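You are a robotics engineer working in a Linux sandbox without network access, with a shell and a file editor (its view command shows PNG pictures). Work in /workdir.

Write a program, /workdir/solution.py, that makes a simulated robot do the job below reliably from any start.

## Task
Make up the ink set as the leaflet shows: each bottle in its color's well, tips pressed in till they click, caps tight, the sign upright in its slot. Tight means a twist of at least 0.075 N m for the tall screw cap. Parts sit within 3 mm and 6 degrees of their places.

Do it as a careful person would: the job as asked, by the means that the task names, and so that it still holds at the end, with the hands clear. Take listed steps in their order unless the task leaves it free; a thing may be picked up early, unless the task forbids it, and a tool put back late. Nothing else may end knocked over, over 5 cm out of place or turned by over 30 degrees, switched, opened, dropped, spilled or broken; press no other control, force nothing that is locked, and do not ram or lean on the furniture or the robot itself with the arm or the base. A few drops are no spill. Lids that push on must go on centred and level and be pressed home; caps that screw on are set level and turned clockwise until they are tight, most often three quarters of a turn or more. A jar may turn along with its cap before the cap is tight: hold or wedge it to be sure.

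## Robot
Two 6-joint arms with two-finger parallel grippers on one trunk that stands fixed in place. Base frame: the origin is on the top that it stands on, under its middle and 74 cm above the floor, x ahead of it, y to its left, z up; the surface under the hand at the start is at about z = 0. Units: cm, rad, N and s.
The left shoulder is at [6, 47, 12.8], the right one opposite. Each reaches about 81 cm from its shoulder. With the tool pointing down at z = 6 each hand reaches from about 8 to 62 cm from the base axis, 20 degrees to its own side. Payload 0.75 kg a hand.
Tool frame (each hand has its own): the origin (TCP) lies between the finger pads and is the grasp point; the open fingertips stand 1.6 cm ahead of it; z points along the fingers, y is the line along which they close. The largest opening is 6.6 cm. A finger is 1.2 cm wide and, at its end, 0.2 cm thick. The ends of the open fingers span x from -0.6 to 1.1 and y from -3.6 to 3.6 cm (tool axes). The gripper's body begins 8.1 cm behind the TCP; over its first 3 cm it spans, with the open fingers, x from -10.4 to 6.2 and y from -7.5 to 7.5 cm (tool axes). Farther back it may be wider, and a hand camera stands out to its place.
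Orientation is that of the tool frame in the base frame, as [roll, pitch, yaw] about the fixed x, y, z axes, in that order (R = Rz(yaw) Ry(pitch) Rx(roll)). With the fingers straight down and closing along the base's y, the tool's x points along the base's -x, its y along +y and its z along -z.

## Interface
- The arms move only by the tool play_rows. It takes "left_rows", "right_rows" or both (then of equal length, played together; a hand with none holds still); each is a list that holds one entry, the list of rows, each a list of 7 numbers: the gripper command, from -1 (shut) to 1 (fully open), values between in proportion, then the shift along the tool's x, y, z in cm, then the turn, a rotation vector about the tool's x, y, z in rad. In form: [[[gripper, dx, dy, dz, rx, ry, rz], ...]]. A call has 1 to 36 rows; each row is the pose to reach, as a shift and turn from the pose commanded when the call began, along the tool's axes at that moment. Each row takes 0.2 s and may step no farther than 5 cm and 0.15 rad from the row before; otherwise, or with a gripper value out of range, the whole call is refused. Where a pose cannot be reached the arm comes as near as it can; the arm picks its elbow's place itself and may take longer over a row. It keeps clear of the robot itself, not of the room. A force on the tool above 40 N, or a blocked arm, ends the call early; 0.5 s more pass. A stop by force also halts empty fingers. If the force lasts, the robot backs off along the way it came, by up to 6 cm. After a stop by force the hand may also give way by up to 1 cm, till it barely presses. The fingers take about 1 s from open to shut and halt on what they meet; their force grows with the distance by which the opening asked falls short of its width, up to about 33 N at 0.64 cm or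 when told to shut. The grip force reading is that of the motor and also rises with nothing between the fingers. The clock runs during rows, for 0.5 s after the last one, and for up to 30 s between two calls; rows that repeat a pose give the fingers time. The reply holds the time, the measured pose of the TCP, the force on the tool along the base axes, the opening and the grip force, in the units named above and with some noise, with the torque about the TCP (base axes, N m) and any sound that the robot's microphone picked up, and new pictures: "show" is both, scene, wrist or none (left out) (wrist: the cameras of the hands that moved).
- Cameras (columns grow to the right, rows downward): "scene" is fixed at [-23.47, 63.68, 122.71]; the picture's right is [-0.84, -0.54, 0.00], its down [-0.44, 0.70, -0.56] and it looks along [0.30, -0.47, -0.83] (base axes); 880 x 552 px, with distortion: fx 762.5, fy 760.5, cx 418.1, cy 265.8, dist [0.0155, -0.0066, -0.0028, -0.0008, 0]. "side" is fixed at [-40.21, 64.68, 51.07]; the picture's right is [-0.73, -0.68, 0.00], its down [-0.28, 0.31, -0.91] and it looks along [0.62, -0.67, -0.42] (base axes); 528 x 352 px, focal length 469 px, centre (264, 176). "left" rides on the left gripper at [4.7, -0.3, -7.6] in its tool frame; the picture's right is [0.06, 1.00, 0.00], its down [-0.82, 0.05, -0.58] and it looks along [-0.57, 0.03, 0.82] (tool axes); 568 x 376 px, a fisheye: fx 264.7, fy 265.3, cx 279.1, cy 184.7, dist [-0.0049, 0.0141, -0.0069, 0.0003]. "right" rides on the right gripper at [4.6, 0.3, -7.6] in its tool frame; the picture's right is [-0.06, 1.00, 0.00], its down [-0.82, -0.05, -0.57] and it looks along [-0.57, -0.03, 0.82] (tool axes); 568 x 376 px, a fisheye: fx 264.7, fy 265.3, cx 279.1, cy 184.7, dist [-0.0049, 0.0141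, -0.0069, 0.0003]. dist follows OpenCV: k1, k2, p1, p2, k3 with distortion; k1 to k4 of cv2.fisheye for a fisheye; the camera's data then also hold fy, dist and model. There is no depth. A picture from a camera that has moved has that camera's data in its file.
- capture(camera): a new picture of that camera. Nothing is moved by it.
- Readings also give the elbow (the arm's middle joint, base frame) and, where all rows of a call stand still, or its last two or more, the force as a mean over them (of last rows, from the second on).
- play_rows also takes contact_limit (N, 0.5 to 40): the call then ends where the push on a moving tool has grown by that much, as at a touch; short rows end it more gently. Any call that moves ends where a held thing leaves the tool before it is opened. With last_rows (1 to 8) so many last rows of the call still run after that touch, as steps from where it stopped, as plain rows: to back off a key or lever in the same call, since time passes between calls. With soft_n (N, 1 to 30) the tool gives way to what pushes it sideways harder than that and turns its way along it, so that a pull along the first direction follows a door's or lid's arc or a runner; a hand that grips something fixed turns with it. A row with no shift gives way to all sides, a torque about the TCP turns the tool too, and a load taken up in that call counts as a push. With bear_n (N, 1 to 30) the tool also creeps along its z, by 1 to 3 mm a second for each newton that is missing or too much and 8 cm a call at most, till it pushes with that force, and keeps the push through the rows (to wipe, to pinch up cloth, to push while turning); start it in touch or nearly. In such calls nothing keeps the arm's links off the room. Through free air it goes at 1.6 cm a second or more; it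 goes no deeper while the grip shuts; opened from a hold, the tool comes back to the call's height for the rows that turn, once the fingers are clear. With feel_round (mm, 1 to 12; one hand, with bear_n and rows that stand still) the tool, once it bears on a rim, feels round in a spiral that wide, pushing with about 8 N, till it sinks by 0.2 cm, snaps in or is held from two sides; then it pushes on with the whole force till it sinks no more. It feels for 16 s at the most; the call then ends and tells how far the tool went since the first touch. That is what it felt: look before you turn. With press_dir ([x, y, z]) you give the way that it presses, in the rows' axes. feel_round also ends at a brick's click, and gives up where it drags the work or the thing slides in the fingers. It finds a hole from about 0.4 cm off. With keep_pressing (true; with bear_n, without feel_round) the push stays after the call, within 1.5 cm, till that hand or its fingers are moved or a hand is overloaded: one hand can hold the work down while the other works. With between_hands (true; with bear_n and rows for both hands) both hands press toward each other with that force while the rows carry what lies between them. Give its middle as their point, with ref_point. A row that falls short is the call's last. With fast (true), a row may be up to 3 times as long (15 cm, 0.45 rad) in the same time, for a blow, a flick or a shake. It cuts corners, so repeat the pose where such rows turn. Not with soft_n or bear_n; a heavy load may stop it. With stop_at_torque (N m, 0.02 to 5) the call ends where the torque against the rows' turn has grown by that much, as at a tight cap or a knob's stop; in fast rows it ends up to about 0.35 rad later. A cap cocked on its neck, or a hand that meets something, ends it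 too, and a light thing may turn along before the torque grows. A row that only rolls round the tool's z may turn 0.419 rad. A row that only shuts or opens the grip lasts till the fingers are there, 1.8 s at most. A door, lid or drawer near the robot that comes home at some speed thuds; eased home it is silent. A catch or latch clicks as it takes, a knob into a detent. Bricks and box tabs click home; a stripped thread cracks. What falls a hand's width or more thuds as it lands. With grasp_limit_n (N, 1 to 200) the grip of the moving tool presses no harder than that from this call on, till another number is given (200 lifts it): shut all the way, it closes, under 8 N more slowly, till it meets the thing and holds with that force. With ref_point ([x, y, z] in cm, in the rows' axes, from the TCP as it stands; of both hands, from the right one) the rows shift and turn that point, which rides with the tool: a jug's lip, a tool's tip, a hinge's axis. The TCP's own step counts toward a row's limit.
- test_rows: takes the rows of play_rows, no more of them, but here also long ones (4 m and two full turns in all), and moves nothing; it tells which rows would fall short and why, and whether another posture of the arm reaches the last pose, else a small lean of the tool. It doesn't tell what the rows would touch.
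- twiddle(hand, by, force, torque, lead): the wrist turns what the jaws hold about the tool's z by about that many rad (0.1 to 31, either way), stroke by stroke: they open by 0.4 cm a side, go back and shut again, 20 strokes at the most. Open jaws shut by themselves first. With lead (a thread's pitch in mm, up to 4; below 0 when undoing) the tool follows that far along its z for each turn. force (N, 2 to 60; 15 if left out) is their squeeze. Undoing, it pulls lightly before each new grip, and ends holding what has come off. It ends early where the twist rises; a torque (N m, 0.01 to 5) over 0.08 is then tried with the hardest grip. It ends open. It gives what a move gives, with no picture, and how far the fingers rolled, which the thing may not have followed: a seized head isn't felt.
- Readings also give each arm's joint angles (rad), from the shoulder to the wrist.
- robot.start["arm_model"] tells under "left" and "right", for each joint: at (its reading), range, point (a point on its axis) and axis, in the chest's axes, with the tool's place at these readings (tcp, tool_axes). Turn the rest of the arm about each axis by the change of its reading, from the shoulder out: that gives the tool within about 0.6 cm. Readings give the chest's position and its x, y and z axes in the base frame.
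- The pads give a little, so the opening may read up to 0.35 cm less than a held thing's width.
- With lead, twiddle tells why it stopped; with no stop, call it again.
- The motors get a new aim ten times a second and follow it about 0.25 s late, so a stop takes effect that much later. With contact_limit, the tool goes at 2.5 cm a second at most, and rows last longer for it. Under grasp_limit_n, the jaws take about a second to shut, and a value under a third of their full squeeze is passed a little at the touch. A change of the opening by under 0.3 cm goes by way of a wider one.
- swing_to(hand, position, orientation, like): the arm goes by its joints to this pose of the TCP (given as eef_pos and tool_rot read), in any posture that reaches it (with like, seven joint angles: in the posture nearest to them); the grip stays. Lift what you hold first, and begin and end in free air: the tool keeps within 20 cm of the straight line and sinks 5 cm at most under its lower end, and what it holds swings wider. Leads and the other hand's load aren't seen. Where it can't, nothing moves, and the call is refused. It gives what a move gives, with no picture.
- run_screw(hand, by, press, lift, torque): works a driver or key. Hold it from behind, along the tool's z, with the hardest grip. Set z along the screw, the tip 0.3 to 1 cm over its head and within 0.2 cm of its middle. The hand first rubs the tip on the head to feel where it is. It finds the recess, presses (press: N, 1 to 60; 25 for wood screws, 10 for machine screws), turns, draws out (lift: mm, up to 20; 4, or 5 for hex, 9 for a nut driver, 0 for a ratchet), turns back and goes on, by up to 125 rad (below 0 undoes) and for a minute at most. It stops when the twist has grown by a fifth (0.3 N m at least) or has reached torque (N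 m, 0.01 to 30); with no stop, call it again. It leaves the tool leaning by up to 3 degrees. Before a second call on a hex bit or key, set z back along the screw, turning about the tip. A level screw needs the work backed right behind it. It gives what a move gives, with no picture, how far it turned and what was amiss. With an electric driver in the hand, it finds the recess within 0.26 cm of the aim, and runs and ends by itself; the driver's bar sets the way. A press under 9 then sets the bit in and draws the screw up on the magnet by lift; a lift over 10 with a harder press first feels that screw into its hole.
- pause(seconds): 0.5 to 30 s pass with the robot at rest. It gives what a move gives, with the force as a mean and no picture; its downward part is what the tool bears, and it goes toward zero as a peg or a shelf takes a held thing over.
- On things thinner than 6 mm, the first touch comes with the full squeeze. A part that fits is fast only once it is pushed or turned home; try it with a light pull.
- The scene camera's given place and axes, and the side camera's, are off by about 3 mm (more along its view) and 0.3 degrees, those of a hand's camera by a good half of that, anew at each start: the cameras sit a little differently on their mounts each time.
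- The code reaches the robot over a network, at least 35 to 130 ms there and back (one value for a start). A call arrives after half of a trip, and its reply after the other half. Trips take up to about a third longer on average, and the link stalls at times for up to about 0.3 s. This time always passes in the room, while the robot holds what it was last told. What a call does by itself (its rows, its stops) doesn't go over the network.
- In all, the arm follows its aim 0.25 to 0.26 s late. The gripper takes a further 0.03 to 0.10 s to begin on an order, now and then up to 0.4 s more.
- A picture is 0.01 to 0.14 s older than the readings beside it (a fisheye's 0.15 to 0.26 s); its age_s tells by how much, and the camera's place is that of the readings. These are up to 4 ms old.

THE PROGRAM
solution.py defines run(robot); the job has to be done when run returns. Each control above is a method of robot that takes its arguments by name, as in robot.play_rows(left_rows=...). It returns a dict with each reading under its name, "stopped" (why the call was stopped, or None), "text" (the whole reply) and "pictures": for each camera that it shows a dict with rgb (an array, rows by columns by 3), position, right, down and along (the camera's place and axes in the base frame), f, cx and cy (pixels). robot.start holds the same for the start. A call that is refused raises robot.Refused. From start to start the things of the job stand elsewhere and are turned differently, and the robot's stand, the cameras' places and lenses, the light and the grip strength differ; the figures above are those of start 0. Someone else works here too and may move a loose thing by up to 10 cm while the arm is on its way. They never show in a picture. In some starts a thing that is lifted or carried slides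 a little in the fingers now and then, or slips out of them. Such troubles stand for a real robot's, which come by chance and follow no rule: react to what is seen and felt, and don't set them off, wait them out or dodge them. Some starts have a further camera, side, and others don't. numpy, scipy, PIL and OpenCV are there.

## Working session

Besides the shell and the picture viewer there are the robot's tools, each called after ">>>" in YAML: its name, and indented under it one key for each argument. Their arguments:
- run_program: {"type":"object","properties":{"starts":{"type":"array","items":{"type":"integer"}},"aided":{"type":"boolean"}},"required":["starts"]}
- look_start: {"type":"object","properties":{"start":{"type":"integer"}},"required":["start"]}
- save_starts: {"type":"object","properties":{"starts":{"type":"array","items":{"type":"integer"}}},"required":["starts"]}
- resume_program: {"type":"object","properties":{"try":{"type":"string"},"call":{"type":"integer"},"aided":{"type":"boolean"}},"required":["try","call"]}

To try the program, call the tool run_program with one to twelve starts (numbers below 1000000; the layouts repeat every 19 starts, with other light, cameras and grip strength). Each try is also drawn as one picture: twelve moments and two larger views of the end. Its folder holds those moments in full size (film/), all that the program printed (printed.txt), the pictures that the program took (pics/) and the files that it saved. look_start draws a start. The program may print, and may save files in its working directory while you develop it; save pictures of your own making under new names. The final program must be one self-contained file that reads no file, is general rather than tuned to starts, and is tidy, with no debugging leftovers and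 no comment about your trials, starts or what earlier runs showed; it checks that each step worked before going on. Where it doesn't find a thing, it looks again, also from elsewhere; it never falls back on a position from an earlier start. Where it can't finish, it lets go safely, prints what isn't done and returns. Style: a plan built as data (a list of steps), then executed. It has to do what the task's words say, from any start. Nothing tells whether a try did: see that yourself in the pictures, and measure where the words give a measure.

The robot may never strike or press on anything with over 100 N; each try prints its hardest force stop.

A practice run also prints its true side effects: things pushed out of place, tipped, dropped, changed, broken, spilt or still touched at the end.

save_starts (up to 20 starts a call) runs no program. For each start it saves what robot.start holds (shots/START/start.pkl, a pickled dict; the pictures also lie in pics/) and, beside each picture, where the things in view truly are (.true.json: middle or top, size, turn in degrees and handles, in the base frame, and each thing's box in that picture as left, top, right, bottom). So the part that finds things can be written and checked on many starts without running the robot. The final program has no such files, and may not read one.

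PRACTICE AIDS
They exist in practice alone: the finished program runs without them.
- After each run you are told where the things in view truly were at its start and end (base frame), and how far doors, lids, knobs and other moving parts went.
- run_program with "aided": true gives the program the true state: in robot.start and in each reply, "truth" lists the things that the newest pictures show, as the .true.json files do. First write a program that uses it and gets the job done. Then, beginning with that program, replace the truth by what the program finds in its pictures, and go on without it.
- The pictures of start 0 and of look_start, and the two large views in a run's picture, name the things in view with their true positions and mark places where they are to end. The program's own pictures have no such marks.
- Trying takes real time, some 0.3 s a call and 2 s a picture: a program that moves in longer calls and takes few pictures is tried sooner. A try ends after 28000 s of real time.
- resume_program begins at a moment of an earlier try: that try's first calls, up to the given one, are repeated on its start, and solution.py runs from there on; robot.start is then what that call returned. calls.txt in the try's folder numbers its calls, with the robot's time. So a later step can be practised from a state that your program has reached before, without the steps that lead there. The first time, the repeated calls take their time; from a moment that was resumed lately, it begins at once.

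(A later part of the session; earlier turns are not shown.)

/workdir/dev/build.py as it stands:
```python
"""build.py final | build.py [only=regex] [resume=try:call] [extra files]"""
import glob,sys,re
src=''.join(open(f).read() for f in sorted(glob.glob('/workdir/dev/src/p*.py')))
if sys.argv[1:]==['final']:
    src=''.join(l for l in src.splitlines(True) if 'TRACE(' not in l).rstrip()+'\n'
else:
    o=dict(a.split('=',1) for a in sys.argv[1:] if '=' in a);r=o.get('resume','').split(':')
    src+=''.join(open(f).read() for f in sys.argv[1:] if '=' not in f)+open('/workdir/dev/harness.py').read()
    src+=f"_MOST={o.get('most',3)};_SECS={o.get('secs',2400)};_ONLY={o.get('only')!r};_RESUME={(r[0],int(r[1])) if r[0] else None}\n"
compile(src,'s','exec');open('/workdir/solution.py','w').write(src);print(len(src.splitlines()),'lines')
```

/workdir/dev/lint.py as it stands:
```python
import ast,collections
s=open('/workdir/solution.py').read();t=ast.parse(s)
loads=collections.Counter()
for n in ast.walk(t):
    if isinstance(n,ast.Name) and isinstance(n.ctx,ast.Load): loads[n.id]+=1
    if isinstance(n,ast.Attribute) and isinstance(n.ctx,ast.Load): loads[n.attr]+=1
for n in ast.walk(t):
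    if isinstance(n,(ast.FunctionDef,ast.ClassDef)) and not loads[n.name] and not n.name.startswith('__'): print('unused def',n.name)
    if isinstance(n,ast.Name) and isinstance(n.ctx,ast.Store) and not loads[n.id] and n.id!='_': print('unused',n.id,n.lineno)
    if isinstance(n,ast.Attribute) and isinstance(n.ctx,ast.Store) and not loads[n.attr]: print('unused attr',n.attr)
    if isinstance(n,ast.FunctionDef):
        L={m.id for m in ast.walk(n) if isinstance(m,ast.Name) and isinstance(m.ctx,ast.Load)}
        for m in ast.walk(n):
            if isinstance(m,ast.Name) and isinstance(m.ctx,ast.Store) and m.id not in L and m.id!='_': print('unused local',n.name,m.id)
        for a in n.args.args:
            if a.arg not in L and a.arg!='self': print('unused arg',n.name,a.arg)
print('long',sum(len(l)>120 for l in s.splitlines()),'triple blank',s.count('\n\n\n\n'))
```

```bash
cd /workdir/runs; cat 04[1-9]*/printed.txt 05[0-2]*/printed.txt | grep -v "^real\|^PRESS\|^DROP" | sed -E 's/^[a-z]+ (bottle|tip|cap)[^:]*: //; s/(red|orange|yellow|green|blue|purple) //' | sort | uniq -c | sort -rn | head -24; grep -l "slipped" 0[3-5]*/printed.txt | while read f; do echo $f $(grep -c DROP $f) $(grep -c slipped $f); done
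```

```text
     13 sign in its slot: the sign leans
     10 the cap is not as it was
      9 the tip has not clicked
      8 the tip does not go in
      8 the cap cannot be gripped as it seems to lie
      7 the tip cannot be gripped as it seems to lie
      4 the cap was not between the fingers
      4 no cap is to be found
      4 Not done: cap tight
      4 ABORTED
      2 the bottle is not as it was
      2 Not done: tip clicked in
      1 the tip was not between the fingers
      1 the tip was hemmed in
      1 the right arm was stopped on its way
      1 the bottle does not go in
038_start10/printed.txt 5 5
038_start12/printed.txt 4 4
038_start2/printed.txt 9 9
038_start7/printed.txt 4 4
```

```bash
cd /workdir/dev; cat src/p1_geometry.py src/p3_vision.py
```

```text
"""Make up the ink set: bottles into their wells, tips clicked in, caps tightened, sign into its slot.

All poses are 4 x 4 matrices in cm.  The world frame lies on the table under the middle of the six
wells, x toward the leaflet and z up.  A part's frame lies in the middle of its foot, z along its axis.
"""
import contextlib
import functools
import itertools
from collections import namedtuple

import cv2
import numpy as np
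from scipy.spatial.transform import Rotation

# ---------------------------------------------------------------------------------------------
# Geometry
# ---------------------------------------------------------------------------------------------

X, Y, Z = np.eye(3)


def unit(v):
    v = np.asarray(v, float)
    return v / np.maximum(np.linalg.norm(v, axis=-1, keepdims=True), 1e-12)


def shift(x=0.0, y=0.0, z=0.0):
    pose = np.eye(4)
    pose[:3, 3] = x, y, z
    return pose


def turn(vector):
    pose = np.eye(4)
    pose[:3, :3] = cv2.Rodrigues(np.asarray(vector, float))[0]
    return pose


def rotvec(pose):
    return Rotation.from_matrix(pose[:3, :3]).as_rotvec()


def inverse(pose):
    return np.linalg.inv(pose)


def apply(pose, points):
    return np.asarray(points, float) @ pose[:3, :3].T + pose[:3, 3]


def nudged(pose, twist):
    """The pose shifted by twist[:3] and turned about its own origin by twist[3:], in world axes."""
    new = turn(twist[3:]) @ pose
    new[:3, 3] = pose[:3, 3] + twist[:3]
    return new


def twist_between(old, new):
    return np.r_[new[:3, 3] - old[:3, 3], rotvec(new[:3, :3] @ old[:3, :3].T)]


def raised(pose, height):
    return shift(z=height) @ pose


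def pointing_down(facing, tilt):
    """A tool's turn: fingers down, then tilted to point toward the heading that it faces."""
    return turn(Z * facing) @ turn(Y * (np.pi - tilt))


def is_upright(pose):
    return pose[2, 2] > 0.9


def heading(vector):
    return float(np.arctan2(vector[1], vector[0]))


def levelled(pose):
    return shift(*pose[:2, 3]) @ turn(Z * heading(pose[:, 0]))


def wrapped(angle, period=2 * np.pi):
    return (angle + period / 2) % period - period / 2


def pose_jacobian(function, values, step=1e-5):
    """Twist of function(values) per unit of each value."""
    here = function(values)
    columns = []
    for change in np.eye(len(values)) * step:
        there = function(values + change)
        spin = there[:3, :3] @ here[:3, :3].T
        columns.append([*(there[:3, 3] - here[:3, 3]), spin[2, 1], spin[0, 2], spin[1, 0]])
    return np.array(columns).T / step


def box_corners(low, high):
    return np.array(list(itertools.product(*zip(low, high))), float)


def circle(radius, z, count=24):
    angles = np.arange(count) * 2 * np.pi / count
    return np.c_[radius * np.cos(angles), radius * np.sin(angles), np.full(count, z)]


Solid = namedtuple("Solid", "pose half round")


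def block(low, high, pose=np.eye(4)):
    return Solid(pose @ shift(*np.add(low, high) / 2), np.subtract(high, low) / 2, False)


def post(radius, bottom, top, pose=np.eye(4)):
    return block((-radius, -radius, bottom), (radius, radius, top), pose)._replace(round=True)


def rod(start, end, radius):
    along = np.subtract(end, start)
    pose = shift(*start) @ turn(Z * heading(along)) @ turn(Y * np.arccos(unit(along)[2]))
    return post(radius, 0, np.linalg.norm(along), pose)


def moved(pose, solids):
    return [solid._replace(pose=pose @ solid.pose) for solid in solids]


class Obstacles:
    """Blocks and posts that things must keep clear of and that cameras cannot see through."""

    def __init__(self, solids):
        self.frames = inverse(np.array([solid.pose for solid in solids]))
        self.half = np.array([solid.half for solid in solids])[:, :, None]
        self.round = np.array([solid.round for solid in solids])[:, None]

    def local(self, points, chosen=slice(None)):
        return self.frames[chosen, :3, :3] @ points.T + self.frames[chosen, :3, 3:]

    def distances(self, points, chosen=slice(None)):
        local, half = np.abs(self.local(points, chosen)), self.half[chosen]
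        x, y, z = np.moveaxis(local - half, 1, 0)
        x = np.where(self.round[chosen], np.sqrt(local[:, 0] ** 2 + local[:, 1] ** 2) - half[:, 0], x)
        y = np.where(self.round[chosen], -np.inf, y)
        outside = np.sqrt(sum(np.maximum(gap, 0) ** 2 for gap in (x, y, z)))
        return outside + np.minimum(np.maximum(np.maximum(x, y), z), 0)

    def clearance(self, points, enough=3.0):
        """The least distance of these points from any obstacle; more than enough counts as enough."""
        middle = points.mean(0, keepdims=True)
        near = self.distances(middle)[:, 0] < np.sqrt(((points - middle) ** 2).sum(1).max()) + enough
        return self.distances(points, near).min(initial=enough)

    def hide(self, eye, points):
        start = self.local(eye[None])
        ray = self.local(points) - start + 1e-9
        first, second = (-self.half - start) / ray, (self.half - start) / ray
        enters, leaves = np.minimum(first, second).max(1), np.maximum(first, second).min(1)
        nearest = np.clip(-(start * ray)[:, :2].sum(1) / (ray[:, :2] ** 2).sum(1), enters, np.minimum(leaves, 1))
        passes = self.round & (((start + nearest[:, None] * ray)[:, :2] ** 2).sum(1) > self.half[:, 0] ** 2)
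        return ((enters < leaves) & (enters > 0) & (enters < 1) & ~passes).any(0)


# ---------------------------------------------------------------------------------------------
# Pictures: cameras, colours, and fitting a model's edges to them
# ---------------------------------------------------------------------------------------------

class View:
    """One picture with the pose of its camera."""

    def __init__(self, picture, pose, balance, solids=()):
        self.pose, self.solids = pose, list(solids)
        self.focal = np.array([picture["f"], picture.get("fy", picture["f"])], float)
        self.centre = np.array([picture["cx"], picture["cy"]], float)
        self.fisheye = picture.get("model") == "fisheye"
        self.dist = np.array(picture.get("dist", np.zeros(5)), float)
        self.image = cv2.GaussianBlur((picture["rgb"] * balance).astype(np.float32), (0, 0), 0.8)
        self.free = np.ones(self.image.shape[:2], np.float32)
        if self.fisheye:
            rows, columns = np.indices(self.free.shape)
            self.free[np.hypot(columns - self.centre[0], rows - self.centre[1]) > 1.06 * self.focal[0]] = 0

    @property
    def eye(self):
        return self.pose[:3, 3]

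    def grain(self):
        """Direction of the edge at each pixel as a doubled angle, with a length that fades for faint edges."""
        dx, dy = (cv2.Sobel(self.image, -1, *order, scale=1 / 8) for order in ((1, 0), (0, 1)))
        xx, yy, xy = (dx * dx).sum(-1), (dy * dy).sum(-1), (dx * dy).sum(-1)
        noise = 4 + 6 * np.percentile((xx + yy)[self.free > 0], 30)
        return np.dstack([xx - yy, 2 * xy]) / (xx + yy + np.float32(noise))[..., None]

    def project(self, points):
        x, y, z = np.moveaxis((np.asarray(points, float) - self.eye) @ self.pose[:3, :3], -1, 0)
        k = self.dist
        if self.fisheye:
            radius = np.hypot(x, y) + 1e-9
            angle = np.arctan2(radius, z)
            gain = angle * np.polyval([*k[3::-1], 1], angle ** 2) / radius
            flat = x * gain, y * gain
        else:
            x, y = np.clip([x / np.maximum(z, 1), y / np.maximum(z, 1)], -1.5, 1.5)
            r2 = x * x + y * y
            gain = np.polyval([k[4], k[1], k[0], 1], r2)
            flat = (x * gain + 2 * k[2] * x * y + k[3] * (r2 + 2 * x * x),
                    y * gain + 2 * k[3] * x * y + k[2] * (r2 + 2 * y * y))
        return np.stack(flat, -1) * self.focal + self.centre

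    def scale(self, points):
        """Pixels per cm at these points."""
        return self.focal[0] / np.linalg.norm(points - self.eye, axis=-1)

    def blockers(self, others):
        solids = self.solids + list(others)
        return Obstacles(solids) if solids else None

    def sees(self, points, blockers):
        seen = sample(self.free, self.project(points)) > 0.9
        if blockers:
            seen[seen] = ~blockers.hide(self.eye, points[seen])
        return seen

    def whiten(self):
        """Take out the camera's colour cast by the white of the tray.  Gives the gains used."""
        lanes = [(x, y) for x in (-6.3, 0) for y in np.arange(-10, 10.1, 0.5)]
        lanes += [(x, y) for y in (-9.8, -3.5, 3.5, 9.8) for x in np.arange(-6.5, 6.1, 0.5)]
        colours = sample(self.image, self.project(np.c_[lanes, np.full(len(lanes), TRAY_Z)]))
        colours = colours[is_pale(colours) & (colours.min(1) > 70) & (colours.max(1) < 245)]
        white = np.median(colours, axis=0) if len(colours) > 15 else np.ones(3)
        self.image *= white.mean() / white
        return white.mean() / white

    def cover(self, outline):
        """Rule out the part of the picture within a closed line of points."""
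        dense = np.vstack([np.linspace(a, b, 12) for a, b in zip(outline, np.roll(outline, -1, 0))])
        polygon = [np.round(self.project(dense)).astype(np.int32)]
        cv2.fillPoly(self.free, polygon, 0)
        cv2.polylines(self.free, polygon, True, 0, 3)


def camera_pose(picture):
    u, _, v = np.linalg.svd(np.array([picture["right"], picture["down"], picture["along"]], float).T)
    pose = shift(*picture["position"])
    pose[:3, :3] = u @ v
    return pose


def sample(image, pixels):
    """Values of an image at fractional pixels of any array shape; zero outside it."""
    count, width = pixels.size // 2, 512
    grid = np.zeros((count // width + 1, width, 2), np.float32)
    grid.reshape(-1, 2)[:count] = pixels.reshape(-1, 2)
    values = cv2.remap(image, grid, None, cv2.INTER_LINEAR)
    return values.reshape((-1,) + image.shape[2:])[:count].reshape(pixels.shape[:-1] + image.shape[2:])


def to_hsv(rgb):
    row = np.ascontiguousarray(rgb, np.float32).reshape(1, -1, 3)
    hsv = cv2.cvtColor(row, cv2.COLOR_RGB2HSV) if row.size else row
    return np.moveaxis(hsv.reshape(rgb.shape), -1, 0)


def has_hue(rgb, hue, width, saturation):
    h, s, v = to_hsv(rgb)
    return (np.abs(wrapped(h - hue, 360)) < width) & (s > saturation) & (v > 20)


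def hue_direction(hue):
    rgb = cv2.cvtColor(np.float32([[[hue, 1, 1]]]), cv2.COLOR_HSV2RGB).ravel()
    return unit(rgb - rgb.mean())


def is_pale(rgb):
    return (rgb.min(-1) > 0.68 * rgb.max(-1)) & (rgb.max(-1) > 50)


def is_grey(rgb):
    return rgb.min(-1) > 0.56 * rgb.max(-1)


def is_wood(rgb):
    return has_hue(rgb, 35, 13, 0.22) & (rgb[..., 0] > 50)


def is_table(rgb):
    return (rgb[..., 2] > np.maximum(0.88 * rgb[..., 0], 50)) & (rgb[..., 2] < 1.6 * rgb[..., 0])


def is_dark(rgb):
    return rgb.max(-1) < 100


def is_black_or_gleaming(rgb):
    return is_dark(rgb) | is_pale(rgb)


def is_anything(rgb):
    return rgb.max(-1) > 0


# Points on a model's edges with their outward directions, the colour direction in which the inside
# exceeds the outside, and tests for the colours on the two sides.
Edges = namedtuple("Edges", "points normals contrast inside outside")
# A model that gives the edges seen from a point, both in its own frame; its pose; and in the columns of
# spread, the independent twists by which that pose is likely to be off.
Body = namedtuple("Body", "model pose spread")
Fit = namedtuple("Fit", "poses covariance found share")
LIGHTER, BLUER = unit([1, 1, 1]), unit([-0.8, 0, 1])
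ANY_CHANGE = unit([v for v in itertools.product((-1, 0, 1), repeat=3) if any(v)])


def edge_normals(points, along, outward, eye):
    normals = unit(np.cross(along, points - eye))
    return normals * np.sign((normals * outward).sum(-1))[:, None]


def find_edges(view, edges, pixels, directions, reach):
    """For each point, whether a fitting edge lies within reach pixels of it, and how far out."""
    span = np.ceil(reach.max()) + 3
    steps = np.arange(-span, span + 0.1, 0.5)
    line = pixels[:, None] + directions[:, None] * steps[:, None]
    colours, free = sample(view.image, line), sample(view.free, line) > 0.9
    drop = ((colours[:, :-2] - colours[:, 2:]) @ np.atleast_2d(edges.contrast).T).max(-1)
    before, peak, after = drop[:, 4:-6], drop[:, 5:-5], drop[:, 6:-4]
    offsets = steps[6:-6]
    good = (peak > 2.5) & (peak >= before) & (peak >= after) & (np.abs(offsets) <= reach[:, None])
    good &= edges.inside(colours[:, 2:-10]) & edges.outside(colours[:, 12:]) & free[:, 4:-8] & free[:, 10:-2]
    best = np.arange(len(pixels)), (good * peak * np.exp(-(offsets / reach[:, None]) ** 2)).argmax(1)
    bend = before[best] - 2 * peak[best] + after[best]
    return good[best], offsets[best[1]] + 0.25 * (before[best] - after[best]) / np.minimum(bend, -1e-6)


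def fit_bodies(views, bodies, pivot, others=()):
    """Move bodies about a pivot, each by the same amounts of its twists, until their edges lie on the pictures'."""
    amounts = np.zeros(bodies[0].spread.shape[1])
    poses, prior = [body.pose for body in bodies], np.eye(len(amounts))
    sights = [(view, view.blockers(others)) for view in views]
    for narrowing in (1, 0.6, 0.35, 0.15, 0.05):
        rows, offsets, reaches, visible = [np.zeros((0, len(amounts)))], [[]], [[]], 0
        for (view, blockers), (body, pose) in itertools.product(sights, zip(bodies, poses)):
            middle = pivot + body.spread[:3] @ amounts
            for edges in body.model(apply(inverse(pose), view.eye)):
                points, normals = apply(pose, edges.points), edges.normals @ pose[:3, :3].T
                pixels = view.project(points)
                seen = view.sees(points, blockers)
                if not seen.any():
                    continue
                points, normals, pixels = points[seen], normals[seen], pixels[seen]
                slope = (view.project(points + 0.01 * normals) - pixels) / 0.01
                row = np.c_[normals, np.cross(points - middle, normals)] @ body.spread
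                row *= np.linalg.norm(slope, axis=1)[:, None]
                reach = 1.8 + narrowing * np.minimum(2.5 * np.linalg.norm(row, axis=1), 14)
                good, offset = find_edges(view, edges, pixels, unit(slope), reach)
                rows.append(row[good])
                offsets.append(offset[good])
                reaches.append(reach[good])
                visible += len(points)
        rows, reaches = np.vstack(rows), np.concatenate(reaches)
        goals = np.concatenate(offsets) + rows @ amounts
        for softness in (0.6, 0.4, 0.3, 0.3, 0.3):
            weighted = rows.T / (1 + ((goals - rows @ amounts) / (softness * reaches)) ** 2) ** 2
            information = prior + weighted @ rows
            amounts = np.linalg.solve(information, weighted @ goals)
        poses = [nudged(shift(*pivot), body.spread @ amounts) @ shift(*-pivot) @ body.pose for body in bodies]
    found, spread = int((np.abs(goals - rows @ amounts) < 1.2).sum()), bodies[0].spread
    return Fit(poses, spread @ np.linalg.solve(information, spread.T), found, found / max(visible, 1))


def rectangle_edges(eye, corners, bottom, top, step, facing=1, sheen=0.0):
    """Outline of an upright block, or with facing = -1 of an upright shaft, as points and normals.

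    A wall seen at a slant of less than sheen mirrors the floor, so that the outline is its top edge.
    """
    points, normals = [], []
    for axis, end in itertools.product((0, 1), (0, 1)):
        low, high = corners[:, 1 - axis]
        along, outward = np.eye(3)[1 - axis], np.eye(3)[axis] * (2 * end - 1) * facing
        line = np.outer(np.linspace(low + 0.35, high - 0.35, int((high - low) / step)), along)
        line[:, axis], line[:, 2] = corners[end, axis], top
        slant = unit(eye - line) @ outward
        wall = slant * (top - bottom) / np.linalg.norm(eye - line, axis=1)
        line[slant > sheen, 2] = bottom
        line = line[(slant < sheen) | (wall < 0.002) | (wall > 0.018)]  # a sliver of wall blurs its two edges into one
        points.append(line)
        normals.append(edge_normals(line, along, outward, eye))
    return np.vstack(points), np.vstack(normals)


def board_edges(eye):
    return [Edges(*rectangle_edges(eye, BOARD, 0, BOARD_Z, 1.0), unit([1, 0, -1]), is_wood, is_table)]


def tray_edges(eye):
    edges = [Edges(*rectangle_edges(eye, TRAY, BOARD_Z, TRAY_Z, 0.7), BLUER, is_pale, is_wood)]
    for colour in COLOURS.values():
        def painted(rgb, colour=colour):
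            return has_hue(rgb, colour.hue, colour.width, 0.4)
        outlines = [rectangle_edges(eye, np.add(colour.well, [[-half], [half]]), TRAY_Z, WELL_Z, 0.35, facing, 0.14)
                    for half, facing in ((WELL_OUTSIDE, 1), (WELL_INSIDE, -1))]
        edges.append(Edges(*map(np.vstack, zip(*outlines)), hue_direction(colour.hue), painted, is_pale))
    return edges


def place_view(view, board, pivot, spread, others=(), slip=0.0):
    """Correct a view's pose by the edges of the board and of the tray, which may have slid by slip (x, y, turn).

    Gives the fit and the tray's pose.
    """
    slides = slip * np.transpose([[*X, 0, 0, 0], [*Y, 0, 0, 0], [*np.cross(Z, pivot), *Z]])
    bodies = [Body(board_edges, board, np.c_[spread, 0 * slides]), Body(tray_edges, np.eye(4), np.c_[spread, slides])]
    fit = fit_bodies([view], bodies, pivot, others)
    correction = board @ inverse(fit.poses[0])
    view.pose = correction @ view.pose
    return fit, levelled(correction @ fit.poses[1])


def best_well_match(view, poses):
    """Of many guesses at the tray's pose, the one that puts the rims on their colours, and how well."""
    rim = np.array([(x, y, 0) for x, y in itertools.product((-1.7, 0, 1.7), repeat=2) if x or y])
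    scores = np.zeros(len(poses))
    for colour in COLOURS.values():
        paint = has_hue(view.image, colour.hue, colour.width, 0.58 if colour.hue < 60 else 0.42)
        paint = cv2.GaussianBlur(paint.astype(np.float32), (0, 0), 2.5)
        points = np.einsum("nij,pj->npi", poses[:, :3, :3], rim + (*colour.well, WELL_Z)) + poses[:, None, :3, 3]
        scores += np.sqrt(sample(paint, view.project(points)).mean(1)) / len(COLOURS)
    return poses[scores.argmax()], scores.max()


# The outline of a finger as the hand's camera sees it, y counted from the finger's pad.
FINGER_OUTLINE = np.array([[1.92, 2.86, -4.0], [0.9, 0, 1.63], [-0.137, 0, 1.638], [-2.478, 0.592, -5.5]])
FINGER_ROOT = np.array([[-3.2, 0.3, -5.6], [-4, 0.3, -7.5], [-4, 9, -9.5],
                        [2.7, 9, -8.5], [2.75, 7, -4.2], [2.75, 3.1, -4.6]])


def finger_edges(opening):
    def model(eye):
        points, normals = [], []
        for side in (-1, 1):
            corners = (FINGER_OUTLINE + Y * opening / 2) * (1, side, 1)
            spans = np.linspace(0.35, 0.95, 12), np.linspace(0.25, 0.75, 6), np.linspace(0.05, 0.85, 14)
            for start, end, span in zip(corners, corners[1:], spans):
                line = start + np.outer(span, end - start)
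                points.append(line)
                normals.append(edge_normals(line, end - start, line - corners.mean(0), eye))
        return [Edges(np.vstack(points), np.vstack(normals), -LIGHTER, is_dark, is_anything)]
    return model


def ring_edges(eye, radius, z, facing=1):
    points = circle(radius, z, int(10 + 22 * radius))
    outward = unit(points * (1, 1, 0)) * facing
    return points, edge_normals(points, np.cross(Z, outward), outward, eye)


def meets_profile(profile, eye, points):
    """Whether the lines of sight through these points meet a round body."""
    rays = points[:, None] + unit(points - eye)[:, None] * np.arange(-4, 4, 0.15)[:, None]
    radii, heights = np.transpose(profile)
    return (np.hypot(rays[..., 0], rays[..., 1]) < np.interp(rays[..., 2], heights, radii, 0, 0)).any(1)


def profile_edges(profile, eye):
    """Outline of a round body as points and normals."""
    corners = np.array(profile, float)
    faces = unit(np.diff(corners, axis=0)[:, ::-1] * (1, -1))
    points, normals = [], []
    for start, end, (out, up), before in zip(corners[1:], corners[2:], faces[1:], faces):
        if before[0] * up - before[1] * out > 0:
            ring = circle(*start, int(10 + 22 * start[0]))
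            radial = unit(ring * (1, 1, 0))
            below, above = radial * before[0] + Z * before[1], radial * out + Z * up
            rim = ((eye - ring) * below).sum(1) * ((eye - ring) * above).sum(1) < 0
            points.append(ring[rim])
            normals.append(edge_normals(ring, np.cross(Z, radial), below + above, eye)[rim])
        cosine = (start[0] - up * (eye[2] - start[1]) / (out + 1e-9)) / (np.hypot(*eye[:2]) + 1e-9)
        for angle in heading(eye) + np.arccos(cosine) * np.array([-1, 1]) if abs(cosine) < 1 else ():
            axes = np.array([[np.cos(angle), np.sin(angle), 0], Z])
            count = round(np.linalg.norm(np.cross((end - start) @ axes, unit(eye))) / 0.22)
            points.append((start + np.outer((np.arange(count) + 0.5) / max(count, 1), end - start)) @ axes)
            normals.append(np.tile((out, up) @ axes, (count, 1)))
    points, normals = np.vstack(points), np.vstack(normals)
    clear = ~meets_profile(profile, eye, points + 0.08 * normals)
    return points[clear], normals[clear]


def box_edges(low, high, eye, step=0.25):
    """Outline of a block as points and normals."""
    bounds = np.array([low, high], float)
    front = np.array([eye < bounds[0], eye > bounds[1]])
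    points, normals = [], []
    for axis, first, second in itertools.product(range(3), (0, 1), (0, 1)):
        a, b = (axis + 1) % 3, (axis + 2) % 3
        if front[first, a] != front[second, b]:
            along = np.eye(3)[axis]
            count = int(np.linalg.norm(np.cross(along, unit(eye - bounds.mean(0)))) * (high[axis] - low[axis]) / step)
            line = np.outer(np.linspace(low[axis], high[axis], count + 2)[1:-1], along)
            line[:, a], line[:, b] = bounds[first, a], bounds[second, b]
            points.append(line)
            normals.append(edge_normals(line, along, line - bounds.mean(0), eye))
    return np.vstack(points), np.vstack(normals)


def tip_edges(eye):
    outlines = [profile_edges(TIP.profile, eye)]
    if unit(eye)[2] > 0.3:
        outlines.append(profile_edges([(0, 2.0), *TIP.profile[-3:]], eye))  # the nozzle before the collar
    return [Edges(*map(np.vstack, zip(*outlines)), ANY_CHANGE, is_grey, is_anything)]


def cap_edges(eye):
    """Seen nearly along its axis the cap's wall mirrors what is behind it, and only its top shows."""
    end_on = unit(eye - CAP.radius * unit(eye * (1, 1, 0)))[2] > 0.993
    profile = [(0, 4.0), (1.19, 4.0), *CAP.profile[-3:]] if end_on else CAP.profile
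    return [Edges(*profile_edges(profile, eye), -LIGHTER, is_black_or_gleaming, is_anything)]


def bottle_edges(colour):
    def inked(rgb):
        return has_hue(rgb, colour.hue, colour.width + 4, 0.2)

    def model(eye):
        tint = hue_direction(colour.hue)
        points, normals = box_edges((-1.27, -1.27, 0.15), (1.27, 1.27, 3.9), eye)
        clear = ~meets_profile([(1.2, 4.4), (0.9, 4.9), (0.9, 6.2)], eye, points + 0.1 * normals)
        edges = [Edges(points[clear], normals[clear], [tint, unit(tint - LIGHTER)], inked, is_anything),
                 Edges(*profile_edges(BOTTLE.profile, eye), ANY_CHANGE, is_grey, is_anything)]
        if unit(eye - Z * BOTTLE.height)[2] > 0.4:
            edges.append(Edges(*ring_edges(eye, 0.57, BOTTLE.height, -1), LIGHTER, is_grey, is_anything))
        for face in (turn(Z * spin) for spin in QUARTER_TURNS):
            own_eye = eye @ face[:3, :3]
            if unit(own_eye - (1.4, 0, 3.2))[0] > 0.25:
                points, normals = box_edges((1.34, -1.07, 2.67), (1.34, 1.07, 3.87), own_eye)
                edges.append(Edges(apply(face, points), apply(face, normals), [LIGHTER, -tint], is_grey, is_anything))
        return edges
    return model


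def sign_edges(eye):
    points, normals = box_edges((-4, -0.15, 0), (4, 0.15, SIGN.height), eye)
    return [Edges(points, normals, -LIGHTER, is_dark, is_anything)]
```

```bash
cd /workdir/dev; python build.py final; python lint.py; cp ../solution.py final_057.py; cp -r src src_057; awk 'length>120' ../solution.py | wc -l; cd /tmp/x_start1 && python /workdir/solution.py; python -c "
import random;random.seed(57);print([19*random.randrange(100,50000)+r for r in (0,10,11,12,13,14,15,16,17,5)])"
```

```text
1898 lines
unused def run
unused attempts_used 872
unused attempts_used 878
long 0 triple blank 0
0
[54891, 459829, 736166, 755604, 25948, 281898, 642082, 401885, 596313, 363304]
```

>>> run_program:
  starts: [54891,459829,736166,755604,25948,281898,642082,401885,596313,363304]

```text
start 54891: the program ran to its end; ended at 4185 s after 1572 calls; force stops 0; side effects: none; picture: runs/057_start54891/film.png
truly, at the start (base frame, cm): square red bottle middle [6.7, 27.1, 1.4], turned -142.0 degrees; square orange bottle middle [32.2, 17.0, 4.3], turned 25.0 degrees; square yellow bottle middle [14.8, 12.3, 4.3], turned 62.0 degrees; square green bottle middle [41.6, 13.0, 4.3], turned -118.0 degrees; square blue bottle middle [32.1, 34.8, 3.1], turned 109.0 degrees; square purple bottle middle [18.7, 5.6, 4.3], turned -162.0 degrees; rainbow sign middle [43.7, 0.0, 7.5], turned -90.0 degrees; dropper tip middle [52.4, -30.7, 0.7], turned -84.0 degrees; tall screw cap middle [27.8, -35.3, 1.2], turned 179.0 degrees; dropper tip middle [38.4, -26.9, 2.8], turned 88.0 degrees; tall screw cap middle [15.2, 0.4, 3.3], turned 111.0 degrees; dropper tip middle [16.3, -13.9, 2.8], turned -81.0 degrees; tall screw cap middle [17.8, -35.1, 1.2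], turned 11.0 degrees; dropper tip middle [13.7, 7.8, 2.8], turned 30.0 degrees; tall screw cap middle [43.8, -14.2, 3.3], turned -12.0 degrees; dropper tip middle [41.9, -34.3, 1.6], turned -55.0 degrees
truly, at the end (base frame, cm): square red bottle middle [25.9, 7.2, 6.3], turned 178.0 degrees; square orange bottle middle [25.9, 0.2, 6.3], turned -1.0 degrees; square yellow bottle middle [25.9, -6.9, 6.3], turned 90.0 degrees; square green bottle middle [32.7, 7.1, 6.3], turned 178.0 degrees; square blue bottle middle [32.7, 0.1, 6.3], turned 88.0 degrees; square purple bottle middle [42.0, -21.9, 2.6], turned 83.0 degrees; rainbow sign middle [36.9, 0.1, 9.5], turned -90.0 degrees; dropper tip middle [41.4, -26.2, 3.1], turned -22.0 degrees; tall screw cap middle [27.8, -35.3, 1.2], turned 179.0 degrees; dropper tip middle [25.9, 0.2, 10.3], turned 111.0 degrees; tall screw cap middle [32.7, 7.1, 10.3], turned -113.0 degrees; dropper tip middle [32.7, 0.1, 10.3], turned -151.0 degrees; tall screw cap middle [17.8, -35.1, 1.2], turned 11.0 degrees; dropper tip middle [32.7, 7.1, 10.3], turned 50.0 degrees; tall screw cap middle [25.9, 7.2, 10.3], turned 10.0 degrees; dropper tip middle [31.9, -7.4, 4.4], turned 10.0 degrees
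purple tip clicked in: the tip does not go in
purple tip clicked in: the fingers do not get round the tip
purple tip clicked in: the tip is not as it was
purple tip clicked in: the tip does not go in
purple tip clicked in: the tip does not go in
purple tip clicked in: the tip is not as it was
purple tip clicked in: no tip is to be found
Not done: purple tip clicked in
yellow tip clicked in: no tip is to be found
yellow tip clicked in: no tip is to be found
Not done: yellow tip clicked in
green cap tight: the cap is not as it was
Not done: purple cap tight
Not done: yellow cap tight

start 459829: the program ran to its end; ended at 2123 s after 975 calls; force stops 0; side effects: none; picture: runs/057_start459829/film.png
truly, at the start (base frame, cm): square red bottle middle [43.7, 40.8, 3.1], turned -115.0 degrees; square orange bottle middle [21.0, -9.6, 4.3], turned -93.0 degrees; square yellow bottle middle [33.1, 29.4, 4.3], turned 32.0 degrees; square green bottle middle [34.2, 34.6, 4.3], turned -85.0 degrees; square blue bottle middle [20.1, 19.6, 4.3], turned 116.0 degrees; square purple bottle middle [14.8, 30.1, 4.3], turned 134.0 degrees; rainbow sign middle [43.7, 5.0, 7.5], turned -90.0 degrees; dropper tip middle [8.6, 12.8, 1.6], turned 29.0 degrees; tall screw cap middle [47.9, -29.6, 1.2], turned -157.0 degrees; dropper tip middle [14.3, 7.6, 2.8], turned 51.0 degrees; tall screw cap middle [26.6, -14.3, 3.3], turned 103.0 degrees; dropper tip middle [15.2, 1.4, 2.8], turned -9.0 degrees; tall screw cap middle [50.5, -22.8, 1.2], turned -94.0 degrees; dropper tip middle [21.7, -31.3, 1.6], turned 72.0 degrees; tall screw cap middle [39.5, -23.1, 3.3], turned 86.0 degrees; dropper tip middle [45.9, -15.0, 2.8], turned 82.0 degrees
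truly, at the end (base frame, cm): square red bottle middle [26.0, 12.0, 6.3], turned 178.0 degrees; square orange bottle middle [26.0, 5.0, 6.3], turned -92.0 degrees; square yellow bottle middle [26.0, -2.1, 6.3], turned 0.0 degrees; square green bottle middle [32.8, 12.0, 6.3], turned -92.0 degrees; square blue bottle middle [32.8, 4.9, 6.3], turned 90.0 degrees; square purple bottle middle [32.8, -2.0, 6.3], turned -92.0 degrees; rainbow sign middle [37.0, 4.9, 9.5], turned -90.0 degrees; tall screw cap middle [32.8, -2.0, 10.3], turned -132.0 degrees; tall screw cap middle [26.0, 12.0, 10.3], turned 170.0 degrees; tall screw cap middle [60.2, -23.4, 1.2], turned -94.0 degrees; dropper tip middle [26.0, -2.1, 10.3], turned 94.0 degrees; tall screw cap middle [26.0, 5.0, 10.3], turned 105.0 degrees; tall screw cap middle [32.8, 12.0, 10.3], turned -123.0 degrees; tall screw cap middle [32.8, 4.9, 10.3], turned 98.0 degrees
orange cap tight: the cap is not as it was
yellow cap tight: the cap cannot be gripped as it seems to lie
yellow cap tight: the cap cannot be gripped as it seems to lie
yellow cap tight: the cap cannot be gripped as it seems to lie
yellow cap tight: the cap cannot be gripped as it seems to lie
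yellow cap tight: the cap cannot be gripped as it seems to lie
yellow cap tight: the cap cannot be gripped as it seems to lie
yellow cap tight: the cap cannot be gripped as it seems to lie
yellow cap tight: the cap cannot be gripped as it seems to lie
Not done: yellow cap tight

start 736166: the program ran to its end; ended at 1761 s after 934 calls; force stops 0; side effects: none; picture: runs/057_start736166/film.png
truly, at the start (base frame, cm): square red bottle middle [2.1, 21.5, 1.4], turned -108.0 degrees; square orange bottle middle [21.1, 36.4, 4.3], turned -81.0 degrees; square yellow bottle middle [12.2, 30.4, 4.3], turned 164.0 degrees; square green bottle middle [40.2, 39.8, 3.1], turned -64.0 degrees; square blue bottle middle [39.1, 18.6, 4.3], turned 144.0 degrees; square purple bottle middle [41.5, 31.6, 4.3], turned 93.0 degrees; rainbow sign middle [38.7, 5.0, 7.5], turned -90.0 degrees; dropper tip middle [7.2, -29.1, 1.6], turned 152.0 degrees; tall screw cap middle [35.3, -16.7, 3.3], turned 57.0 degrees; dropper tip middle [14.9, 12.6, 2.8], turned 1.0 degrees; tall screw cap middle [27.2, -32.5, 2.1], turned 149.0 degrees; dropper tip middle [39.9, -17.7, 2.8], turned 55.0 degrees; tall screw cap middle [6.4, -24.7, 2.1], turned -57.0 degrees; dropper tip middle [34.0, -29.3, 1.6], turned 144.0 degrees; tall screw cap middle [10.5, -18.0, 3.3], turned -118.0 degrees; dropper tip middle [40.4, -10.0, 2.8], turned -135.0 degrees
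truly, at the end (base frame, cm): square red bottle middle [21.0, 12.1, 6.3], turned 88.0 degrees; square orange bottle middle [20.9, 5.1, 6.3], turned 178.0 degrees; square yellow bottle middle [20.9, -1.9, 6.3], turned 178.0 degrees; square green bottle middle [27.8, 12.1, 6.3], turned 178.0 degrees; square blue bottle middle [27.7, 5.1, 6.3], turned 178.0 degrees; square purple bottle middle [27.7, -1.9, 6.3], turned -2.0 degrees; rainbow sign middle [31.9, 5.1, 9.5], turned -90.0 degrees; dropper tip middle [27.7, -1.9, 10.3], turned -120.0 degrees; tall screw cap middle [27.8, 12.1, 10.3], turned 122.0 degrees; tall screw cap middle [20.9, -1.9, 10.3], turned 171.0 degrees; dropper tip middle [27.7, 5.1, 10.3], turned 143.0 degrees; tall screw cap middle [27.7, 5.1, 10.3], turned 44.0 degrees; dropper tip middle [20.9, -1.8, 10.3], turned 143.0 degrees; tall screw cap middle [21.0, 12.1, 10.3], turned -76.0 degrees; tall screw cap middle [20.9, 5.1, 10.3], turned -19.0 degrees; tall screw cap middle [27.7, -1.9, 10.3], turned 163.0 degrees
blue cap tight: the cap is not as it was
sign in its slot: the sign leans

start 755604: the program ran to its end; ended at 1525 s after 925 calls; force stops 0; side effects: none; picture: runs/057_start755604/film.png
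truly, at the start (base frame, cm): square red bottle middle [25.2, 19.1, 4.3], turned -110.0 degrees; square orange bottle middle [22.6, -4.5, 4.3], turned -105.0 degrees; square yellow bottle middle [15.4, 27.1, 3.1], turned -106.0 degrees; square green bottle middle [39.8, 33.2, 4.3], turned 11.0 degrees; square blue bottle middle [32.1, 20.9, 4.3], turned -43.0 degrees; square purple bottle middle [48.5, 40.9, 3.1], turned -138.0 degrees; rainbow sign middle [48.7, 5.0, 7.5], turned -90.0 degrees; dropper tip middle [36.7, -29.0, 1.6], turned -45.0 degrees; tall screw cap middle [16.2, -26.6, 2.1], turned -33.0 degrees; dropper tip middle [32.8, -15.7, 2.8], turned 33.0 degrees; tall screw cap middle [50.0, -20.8, 3.3], turned -98.0 degrees; dropper tip middle [24.6, -29.7, 1.6], turned 46.0 degrees; tall screw cap middle [20.9, -25.3, 3.3], turned -99.0 degrees; dropper tip middle [37.9, -17.7, 2.8], turned 96.0 degrees; tall screw cap middle [31.0, -29.7, 2.1], turned -138.0 degrees; dropper tip middle [23.8, 4.3, 2.8], turned -5.0 degrees
truly, at the end (base frame, cm): square red bottle middle [30.9, 12.1, 6.3], turned 178.0 degrees; square orange bottle middle [30.9, 5.1, 6.3], turned -92.0 degrees; square yellow bottle middle [30.9, -1.9, 6.3], turned -92.0 degrees; square green bottle middle [37.7, 12.1, 6.3], turned -92.0 degrees; square blue bottle middle [37.7, 5.1, 6.3], turned -92.0 degrees; square purple bottle middle [37.7, -1.9, 6.3], turned 179.0 degrees; rainbow sign middle [41.9, 5.0, 9.5], turned -90.0 degrees; tall screw cap middle [37.7, -1.9, 10.3], turned 101.0 degrees; tall screw cap middle [37.7, 5.1, 10.3], turned -32.0 degrees; tall screw cap middle [30.9, 5.1, 10.3], turned -34.0 degrees; tall screw cap middle [30.9, -1.9, 10.3], turned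 -140.0 degrees; dropper tip middle [37.8, 12.1, 10.3], turned -52.0 degrees; tall screw cap middle [37.7, 12.1, 10.3], turned 38.0 degrees; tall screw cap middle [30.9, 12.1, 10.3], turned -87.0 degrees

start 25948: the program ran to its end; ended at 1512 s after 816 calls; force stops 0; side effects: none; picture: runs/057_start25948/film.png
truly, at the start (base frame, cm): square red bottle middle [30.9, 38.6, 3.1], turned 164.0 degrees; square orange bottle middle [38.8, 19.0, 4.3], turned -93.0 degrees; square yellow bottle middle [31.5, 29.9, 4.3], turned -139.0 degrees; square green bottle middle [10.4, 25.0, 4.3], turned -113.0 degrees; square blue bottle middle [4.4, 29.9, 1.4], turned -175.0 degrees; square purple bottle middle [19.0, 22.3, 4.3], turned 134.0 degrees; rainbow sign middle [38.7, 5.0, 7.5], turned -90.0 degrees; dropper tip middle [10.3, 17.2, 2.8], turned 155.0 degrees; tall screw cap middle [16.3, -11.5, 3.3], turned -19.0 degrees; dropper tip middle [40.2, -22.5, 2.8], turned -102.0 degrees; tall screw cap middle [39.4, 14.4, 3.3], turned -49.0 degrees; dropper tip middle [34.5, -17.8, 2.8], turned -77.0 degrees; tall screw cap middle [4.5, -17.7, 1.2], turned -90.0 degrees; dropper tip middle [8.4, 10.9, 2.8], turned 21.0 degrees; tall screw cap middle [36.0, -32.2, 2.1], turned -102.0 degrees; dropper tip middle [35.7, -13.4, 2.8], turned 64.0 degrees
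truly, at the end (base frame, cm): square red bottle middle [20.9, 12.1, 6.3], turned 88.0 degrees; square orange bottle middle [20.9, 5.1, 6.3], turned 89.0 degrees; square yellow bottle middle [20.9, -1.9, 6.3], turned 179.0 degrees; square green bottle middle [27.7, 12.2, 6.3], turned -92.0 degrees; square blue bottle middle [27.7, 5.2, 6.3], turned 178.0 degrees; square purple bottle middle [27.7, -1.8, 6.3], turned 89.0 degrees; rainbow sign middle [31.9, 5.2, 9.5], turned -90.0 degrees; tall screw cap middle [27.7, 5.2, 10.3], turned 26.0 degrees; tall screw cap middle [27.7, 12.2, 10.3], turned -72.0 degrees; tall screw cap middle [20.9, 5.1, 10.3], turned 168.0 degrees; tall screw cap middle [20.9, -1.9, 10.3], turned -58.0 degrees; tall screw cap middle [20.9, 12.1, 10.3], turned -136.0 degrees; tall screw cap middle [27.7, -1.8, 10.3], turned 9.0 degrees

start 281898: the program ran to its end; ended at 1835 s after 937 calls; force stops 0; side effects: none; picture: runs/057_start281898/film.png
truly, at the start (base frame, cm): square red bottle middle [13.5, 23.8, 4.3], turned -17.0 degrees; square orange bottle middle [8.3, 13.2, 4.3], turned -29.0 degrees; square yellow bottle middle [34.7, 28.3, 4.3], turned 108.0 degrees; square green bottle middle [24.8, 40.1, 1.4], turned -38.0 degrees; square blue bottle middle [18.0, 36.0, 4.3], turned -82.0 degrees; square purple bottle middle [8.9, 7.1, 4.3], turned -14.0 degrees; rainbow sign middle [38.7, 5.0, 7.5], turned -90.0 degrees; dropper tip middle [14.5, 14.7, 2.8], turned 152.0 degrees; tall screw cap middle [25.0, -24.7, 3.3], turned 127.0 degrees; dropper tip middle [28.0, -32.4, 1.6], turned -57.0 degrees; tall screw cap middle [44.1, -18.9, 2.1], turned -174.0 degrees; dropper tip middle [13.2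, -6.3, 2.8], turned 43.0 degrees; tall screw cap middle [32.1, -10.0, 3.3], turned 68.0 degrees; dropper tip middle [38.3, 12.0, 2.8], turned -123.0 degrees; tall screw cap middle [21.8, -29.1, 2.1], turned -178.0 degrees; dropper tip middle [38.4, -3.0, 2.8], turned -101.0 degrees
truly, at the end (base frame, cm): square red bottle middle [21.0, 12.0, 6.3], turned -1.0 degrees; square orange bottle middle [20.9, 5.0, 6.3], turned -1.0 degrees; square yellow bottle middle [21.0, -2.0, 6.3], turned 88.0 degrees; square green bottle middle [27.8, 12.0, 6.3], turned 178.0 degrees; square blue bottle middle [27.7, 5.0, 6.3], turned 178.0 degrees; square purple bottle middle [27.8, -2.0, 6.3], turned -2.0 degrees; rainbow sign middle [31.9, 5.0, 9.5], turned -90.0 degrees; tall screw cap middle [27.7, 5.0, 10.3], turned 132.0 degrees; tall screw cap middle [21.0, 12.0, 10.3], turned 170.0 degrees; tall screw cap middle [27.8, 12.0, 10.3], turned 112.0 degrees; tall screw cap middle [27.8, -2.0, 10.3], turned -156.0 degrees; tall screw cap middle [21.0, -2.0, 10.3], turned -77.0 degrees; tall screw cap middle [20.9, 5.0, 10.3], turned -72.0 degrees

start 642082: the program ran to its end; ended at 1503 s after 860 calls; force stops 0; side effects: none; picture: runs/057_start642082/film.png
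truly, at the start (base frame, cm): square red bottle middle [43.6, 35.6, 3.1], turned 146.0 degrees; square orange bottle middle [34.2, 23.9, 4.3], turned -164.0 degrees; square yellow bottle middle [51.6, 30.1, 4.3], turned -139.0 degrees; square green bottle middle [48.2, 17.1, 4.3], turned 91.0 degrees; square blue bottle middle [48.5, 9.5, 4.3], turned 115.0 degrees; square purple bottle middle [19.8, 14.5, 4.3], turned -146.0 degrees; rainbow sign middle [48.7, 0.0, 7.5], turned -90.0 degrees; dropper tip middle [31.2, -28.6, 2.8], turned -114.0 degrees; tall screw cap middle [49.4, -19.1, 3.3], turned -155.0 degrees; dropper tip middle [44.8, -36.0, 1.6], turned 176.0 degrees; tall screw cap middle [34.2, -15.8, 3.3], turned 61.0 degrees; dropper tip middle [24.1, 1.2, 2.8], turned -143.0 degrees; tall screw cap middle [13.7, -25.3, 2.1], turned -129.0 degrees; dropper tip middle [36.0, -36.6, 1.6], turned 57.0 degrees; tall screw cap middle [18.7, -36.0, 2.1], turned 142.0 degrees; dropper tip middle [24.0, 9.4, 2.8], turned 164.0 degrees
truly, at the end (base frame, cm): square red bottle middle [30.9, 7.2, 6.3], turned 89.0 degrees; square orange bottle middle [30.9, 0.2, 6.3], turned 179.0 degrees; square yellow bottle middle [30.9, -6.7, 6.3], turned 178.0 degrees; square green bottle middle [37.7, 7.3, 6.3], turned -2.0 degrees; square blue bottle middle [37.7, 0.3, 6.3], turned 90.0 degrees; square purple bottle middle [37.7, -6.7, 6.3], turned -91.0 degrees; rainbow sign middle [41.9, 0.2, 9.5], turned -90.0 degrees; tall screw cap middle [37.7, 0.3, 10.3], turned -133.0 degrees; tall screw cap middle [37.7, 7.3, 10.3], turned 37.0 degrees; tall screw cap middle [30.9, 0.2, 10.3], turned 162.0 degrees; tall screw cap middle [37.7, -6.7, 10.3], turned -19.0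 degrees; tall screw cap middle [30.9, -6.7, 10.3], turned -65.0 degrees; tall screw cap middle [30.9, 7.2, 10.3], turned -161.0 degrees
purple cap tight: the cap is not as it was

start 401885: the program ran to its end; ended at 1498 s after 832 calls; force stops 0; side effects: none; picture: runs/057_start401885/film.png
truly, at the start (base frame, cm): square red bottle middle [36.7, 20.2, 4.3], turned 28.0 degrees; square orange bottle middle [16.0, -1.7, 4.3], turned -37.0 degrees; square yellow bottle middle [26.3, 28.2, 4.3], turned 10.0 degrees; square green bottle middle [15.9, 13.7, 4.3], turned 50.0 degrees; square blue bottle middle [49.5, 30.6, 3.1], turned 104.0 degrees; square purple bottle middle [20.3, 40.6, 3.1], turned 103.0 degrees; rainbow sign middle [43.7, 5.0, 7.5], turned -90.0 degrees; dropper tip middle [31.2, -29.0, 1.6], turned 7.0 degrees; tall screw cap middle [10.6, -19.7, 2.1], turned -137.0 degrees; dropper tip middle [32.9, -9.5, 2.8], turned 167.0 degrees; tall screw cap middle [22.3, -29.8, 2.1], turned -97.0 degrees; dropper tip middle [24.7, -9.0, 2.8], turned -58.0 degrees; tall screw cap middle [29.7, -18.4, 3.3], turned -46.0 degrees; dropper tip middle [41.2, 5.8, 2.8], turned -115.0 degrees; tall screw cap middle [46.6, -25.1, 3.3], turned 16.0 degrees; dropper tip middle [40.5, -26.4, 2.8], turned -21.0 degrees
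truly, at the end (base frame, cm): square red bottle middle [26.0, 12.0, 6.3], turned -91.0 degrees; square orange bottle middle [26.0, 5.0, 6.3], turned -92.0 degrees; square yellow bottle middle [26.0, -2.0, 6.3], turned -91.0 degrees; square green bottle middle [32.8, 12.0, 6.3], turned -1.0 degrees; square blue bottle middle [32.7, 5.1, 6.3], turned -90.0 degrees; square purple bottle middle [32.8, -2.0, 6.3], turned 179.0 degrees; rainbow sign middle [37.0, 5.0, 9.5], turned -90.0 degrees; dropper tip middle [26.0, -2.0, 10.3], turned 73.0 degrees; tall screw cap middle [32.7, 5.1, 10.3], turned -92.0 degrees; dropper tip middle [26.0, 12.0, 10.3], turned 144.0 degrees; tall screw cap middle [32.8, -2.0, 10.3], turned -99.0 degrees; dropper tip middle [32.8, 12.0, 10.3], turned 98.0 degrees; tall screw cap middle [26.0, 12.0, 10.3], turned 20.0 degrees; dropper tip middle [32.7, 5.1, 10.3], turned -2.0 degrees; tall screw cap middle [26.0, 5.0, 10.3], turned 60.0 degrees; dropper tip middle [32.8, -2.0, 10.3], turned 22.0 degrees

start 596313: the program ran to its end; ended at 1511 s after 844 calls; force stops 0; side effects: none; picture: runs/057_start596313/film.png
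truly, at the start (base frame, cm): square red bottle middle [38.1, 29.2, 4.3], turned 149.0 degrees; square orange bottle middle [18.5, 27.7, 4.3], turned -153.0 degrees; square yellow bottle middle [35.7, 24.5, 4.3], turned 4.0 degrees; square green bottle middle [8.6, 16.6, 4.3], turned 129.0 degrees; square blue bottle middle [23.6, -8.4, 4.3], turned -91.0 degrees; square purple bottle middle [27.7, 41.5, 1.4], turned -176.0 degrees; rainbow sign middle [38.7, 5.0, 7.5], turned -90.0 degrees; dropper tip middle [12.7, -5.3, 2.8], turned -119.0 degrees; tall screw cap middle [23.7, 21.5, 3.3], turned -9.0 degrees; dropper tip middle [10.4, -13.2, 2.8], turned 37.0 degrees; tall screw cap middle [11.9, -19.3, 3.3], turned 10.0 degrees; dropper tip middle [6.7, -23.1, 1.6], turned -144.0 degrees; tall screw cap middle [38.0, -16.6, 3.3], turned 61.0 degrees; dropper tip middle [36.9, -7.7, 2.8], turned -55.0 degrees; tall screw cap middle [40.4, -26.4, 3.3], turned 6.0 degrees; dropper tip middle [6.3, -11.8, 1.6], turned -23.0 degrees
truly, at the end (base frame, cm): square red bottle middle [21.0, 12.0, 6.3], turned -1.0 degrees; square orange bottle middle [21.0, 5.0, 6.3], turned 179.0 degrees; square yellow bottle middle [21.0, -2.0, 6.3], turned -92.0 degrees; square green bottle middle [27.8, 12.0, 6.3], turned 89.0 degrees; square blue bottle middle [27.8, 5.0, 6.3], turned -91.0 degrees; square purple bottle middle [27.8, -2.0, 6.3], turned 89.0 degrees; rainbow sign middle [32.0, 5.0, 9.5], turned -90.0 degrees; tall screw cap middle [27.8, 12.0, 10.3], turned -77.0 degrees; tall screw cap middle [27.8, 5.0, 10.3], turned 9.0 degrees; tall screw cap middle [21.0, 12.0, 10.3], turned 131.0 degrees; tall screw cap middle [27.8, -2.0, 10.3], turned 28.0 degrees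; tall screw cap middle [21.0, 5.0, 10.3], turned 37.0 degrees; tall screw cap middle [21.0, -2.0, 10.3], turned 84.0 degrees
purple bottle in its well: the purple bottle is not as it was

start 363304: the program ran to its end; ended at 1596 s after 887 calls; force stops 0; side effects: none; picture: runs/057_start363304/film.png
truly, at the start (base frame, cm): square red bottle middle [49.8, 22.0, 4.3], turned 36.0 degrees; square orange bottle middle [18.4, 16.4, 4.3], turned -32.0 degrees; square yellow bottle middle [48.9, 34.2, 4.3], turned 106.0 degrees; square green bottle middle [21.7, 29.8, 4.3], turned -43.0 degrees; square blue bottle middle [50.3, -8.9, 4.3], turned 17.0 degrees; square purple bottle middle [47.0, 27.7, 4.3], turned 0.0 degrees; rainbow sign middle [48.7, 5.0, 7.5], turned -90.0 degrees; dropper tip middle [19.6, -29.3, 1.6], turned -32.0 degrees; tall screw cap middle [44.2, -28.2, 2.1], turned 73.0 degrees; dropper tip middle [14.7, -24.2, 0.7], turned -89.0 degrees; tall screw cap middle [21.1, 10.8, 3.3], turned -105.0 degrees; dropper tip middle [30.4, -8.7, 2.8], turned -176.0 degrees; tall screw cap middle [46.4, -4.2, 3.3], turned -114.0 degrees; dropper tip middle [18.7, -0.4, 2.8], turned 76.0 degrees; tall screw cap middle [36.1, -28.6, 2.1], turned 8.0 degrees; dropper tip middle [43.7, -13.1, 2.8], turned -177.0 degrees
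truly, at the end (base frame, cm): square red bottle middle [31.0, 12.0, 6.3], turned -2.0 degrees; square orange bottle middle [31.0, 5.1, 6.3], turned -90.0 degrees; square yellow bottle middle [31.0, -2.0, 6.3], turned -2.0 degrees; square green bottle middle [37.8, 12.0, 6.3], turned -91.0 degrees; square blue bottle middle [37.8, 5.0, 6.3], turned 88.0 degrees; square purple bottle middle [37.8, -2.0, 6.3], turned -92.0 degrees; rainbow sign middle [42.0, 5.0, 9.5], turned -90.0 degrees; tall screw cap middle [31.0, 5.1, 10.3], turned 140.0 degrees; dropper tip middle [37.8, -2.0, 10.3], turned -159.0 degrees; tall screw cap middle [37.8, 12.0, 10.3], turned -39.0 degrees; tall screw cap middle [31.0, 12.0, 10.3], turned -138.0 degrees; tall screw cap middle [37.8, -2.0, 10.3], turned 29.0 degrees; tall screw cap middle [37.8, 5.0, 10.3], turned -178.0 degrees; tall screw cap middle [31.0, -2.0, 10.3], turned 180.0 degrees
```

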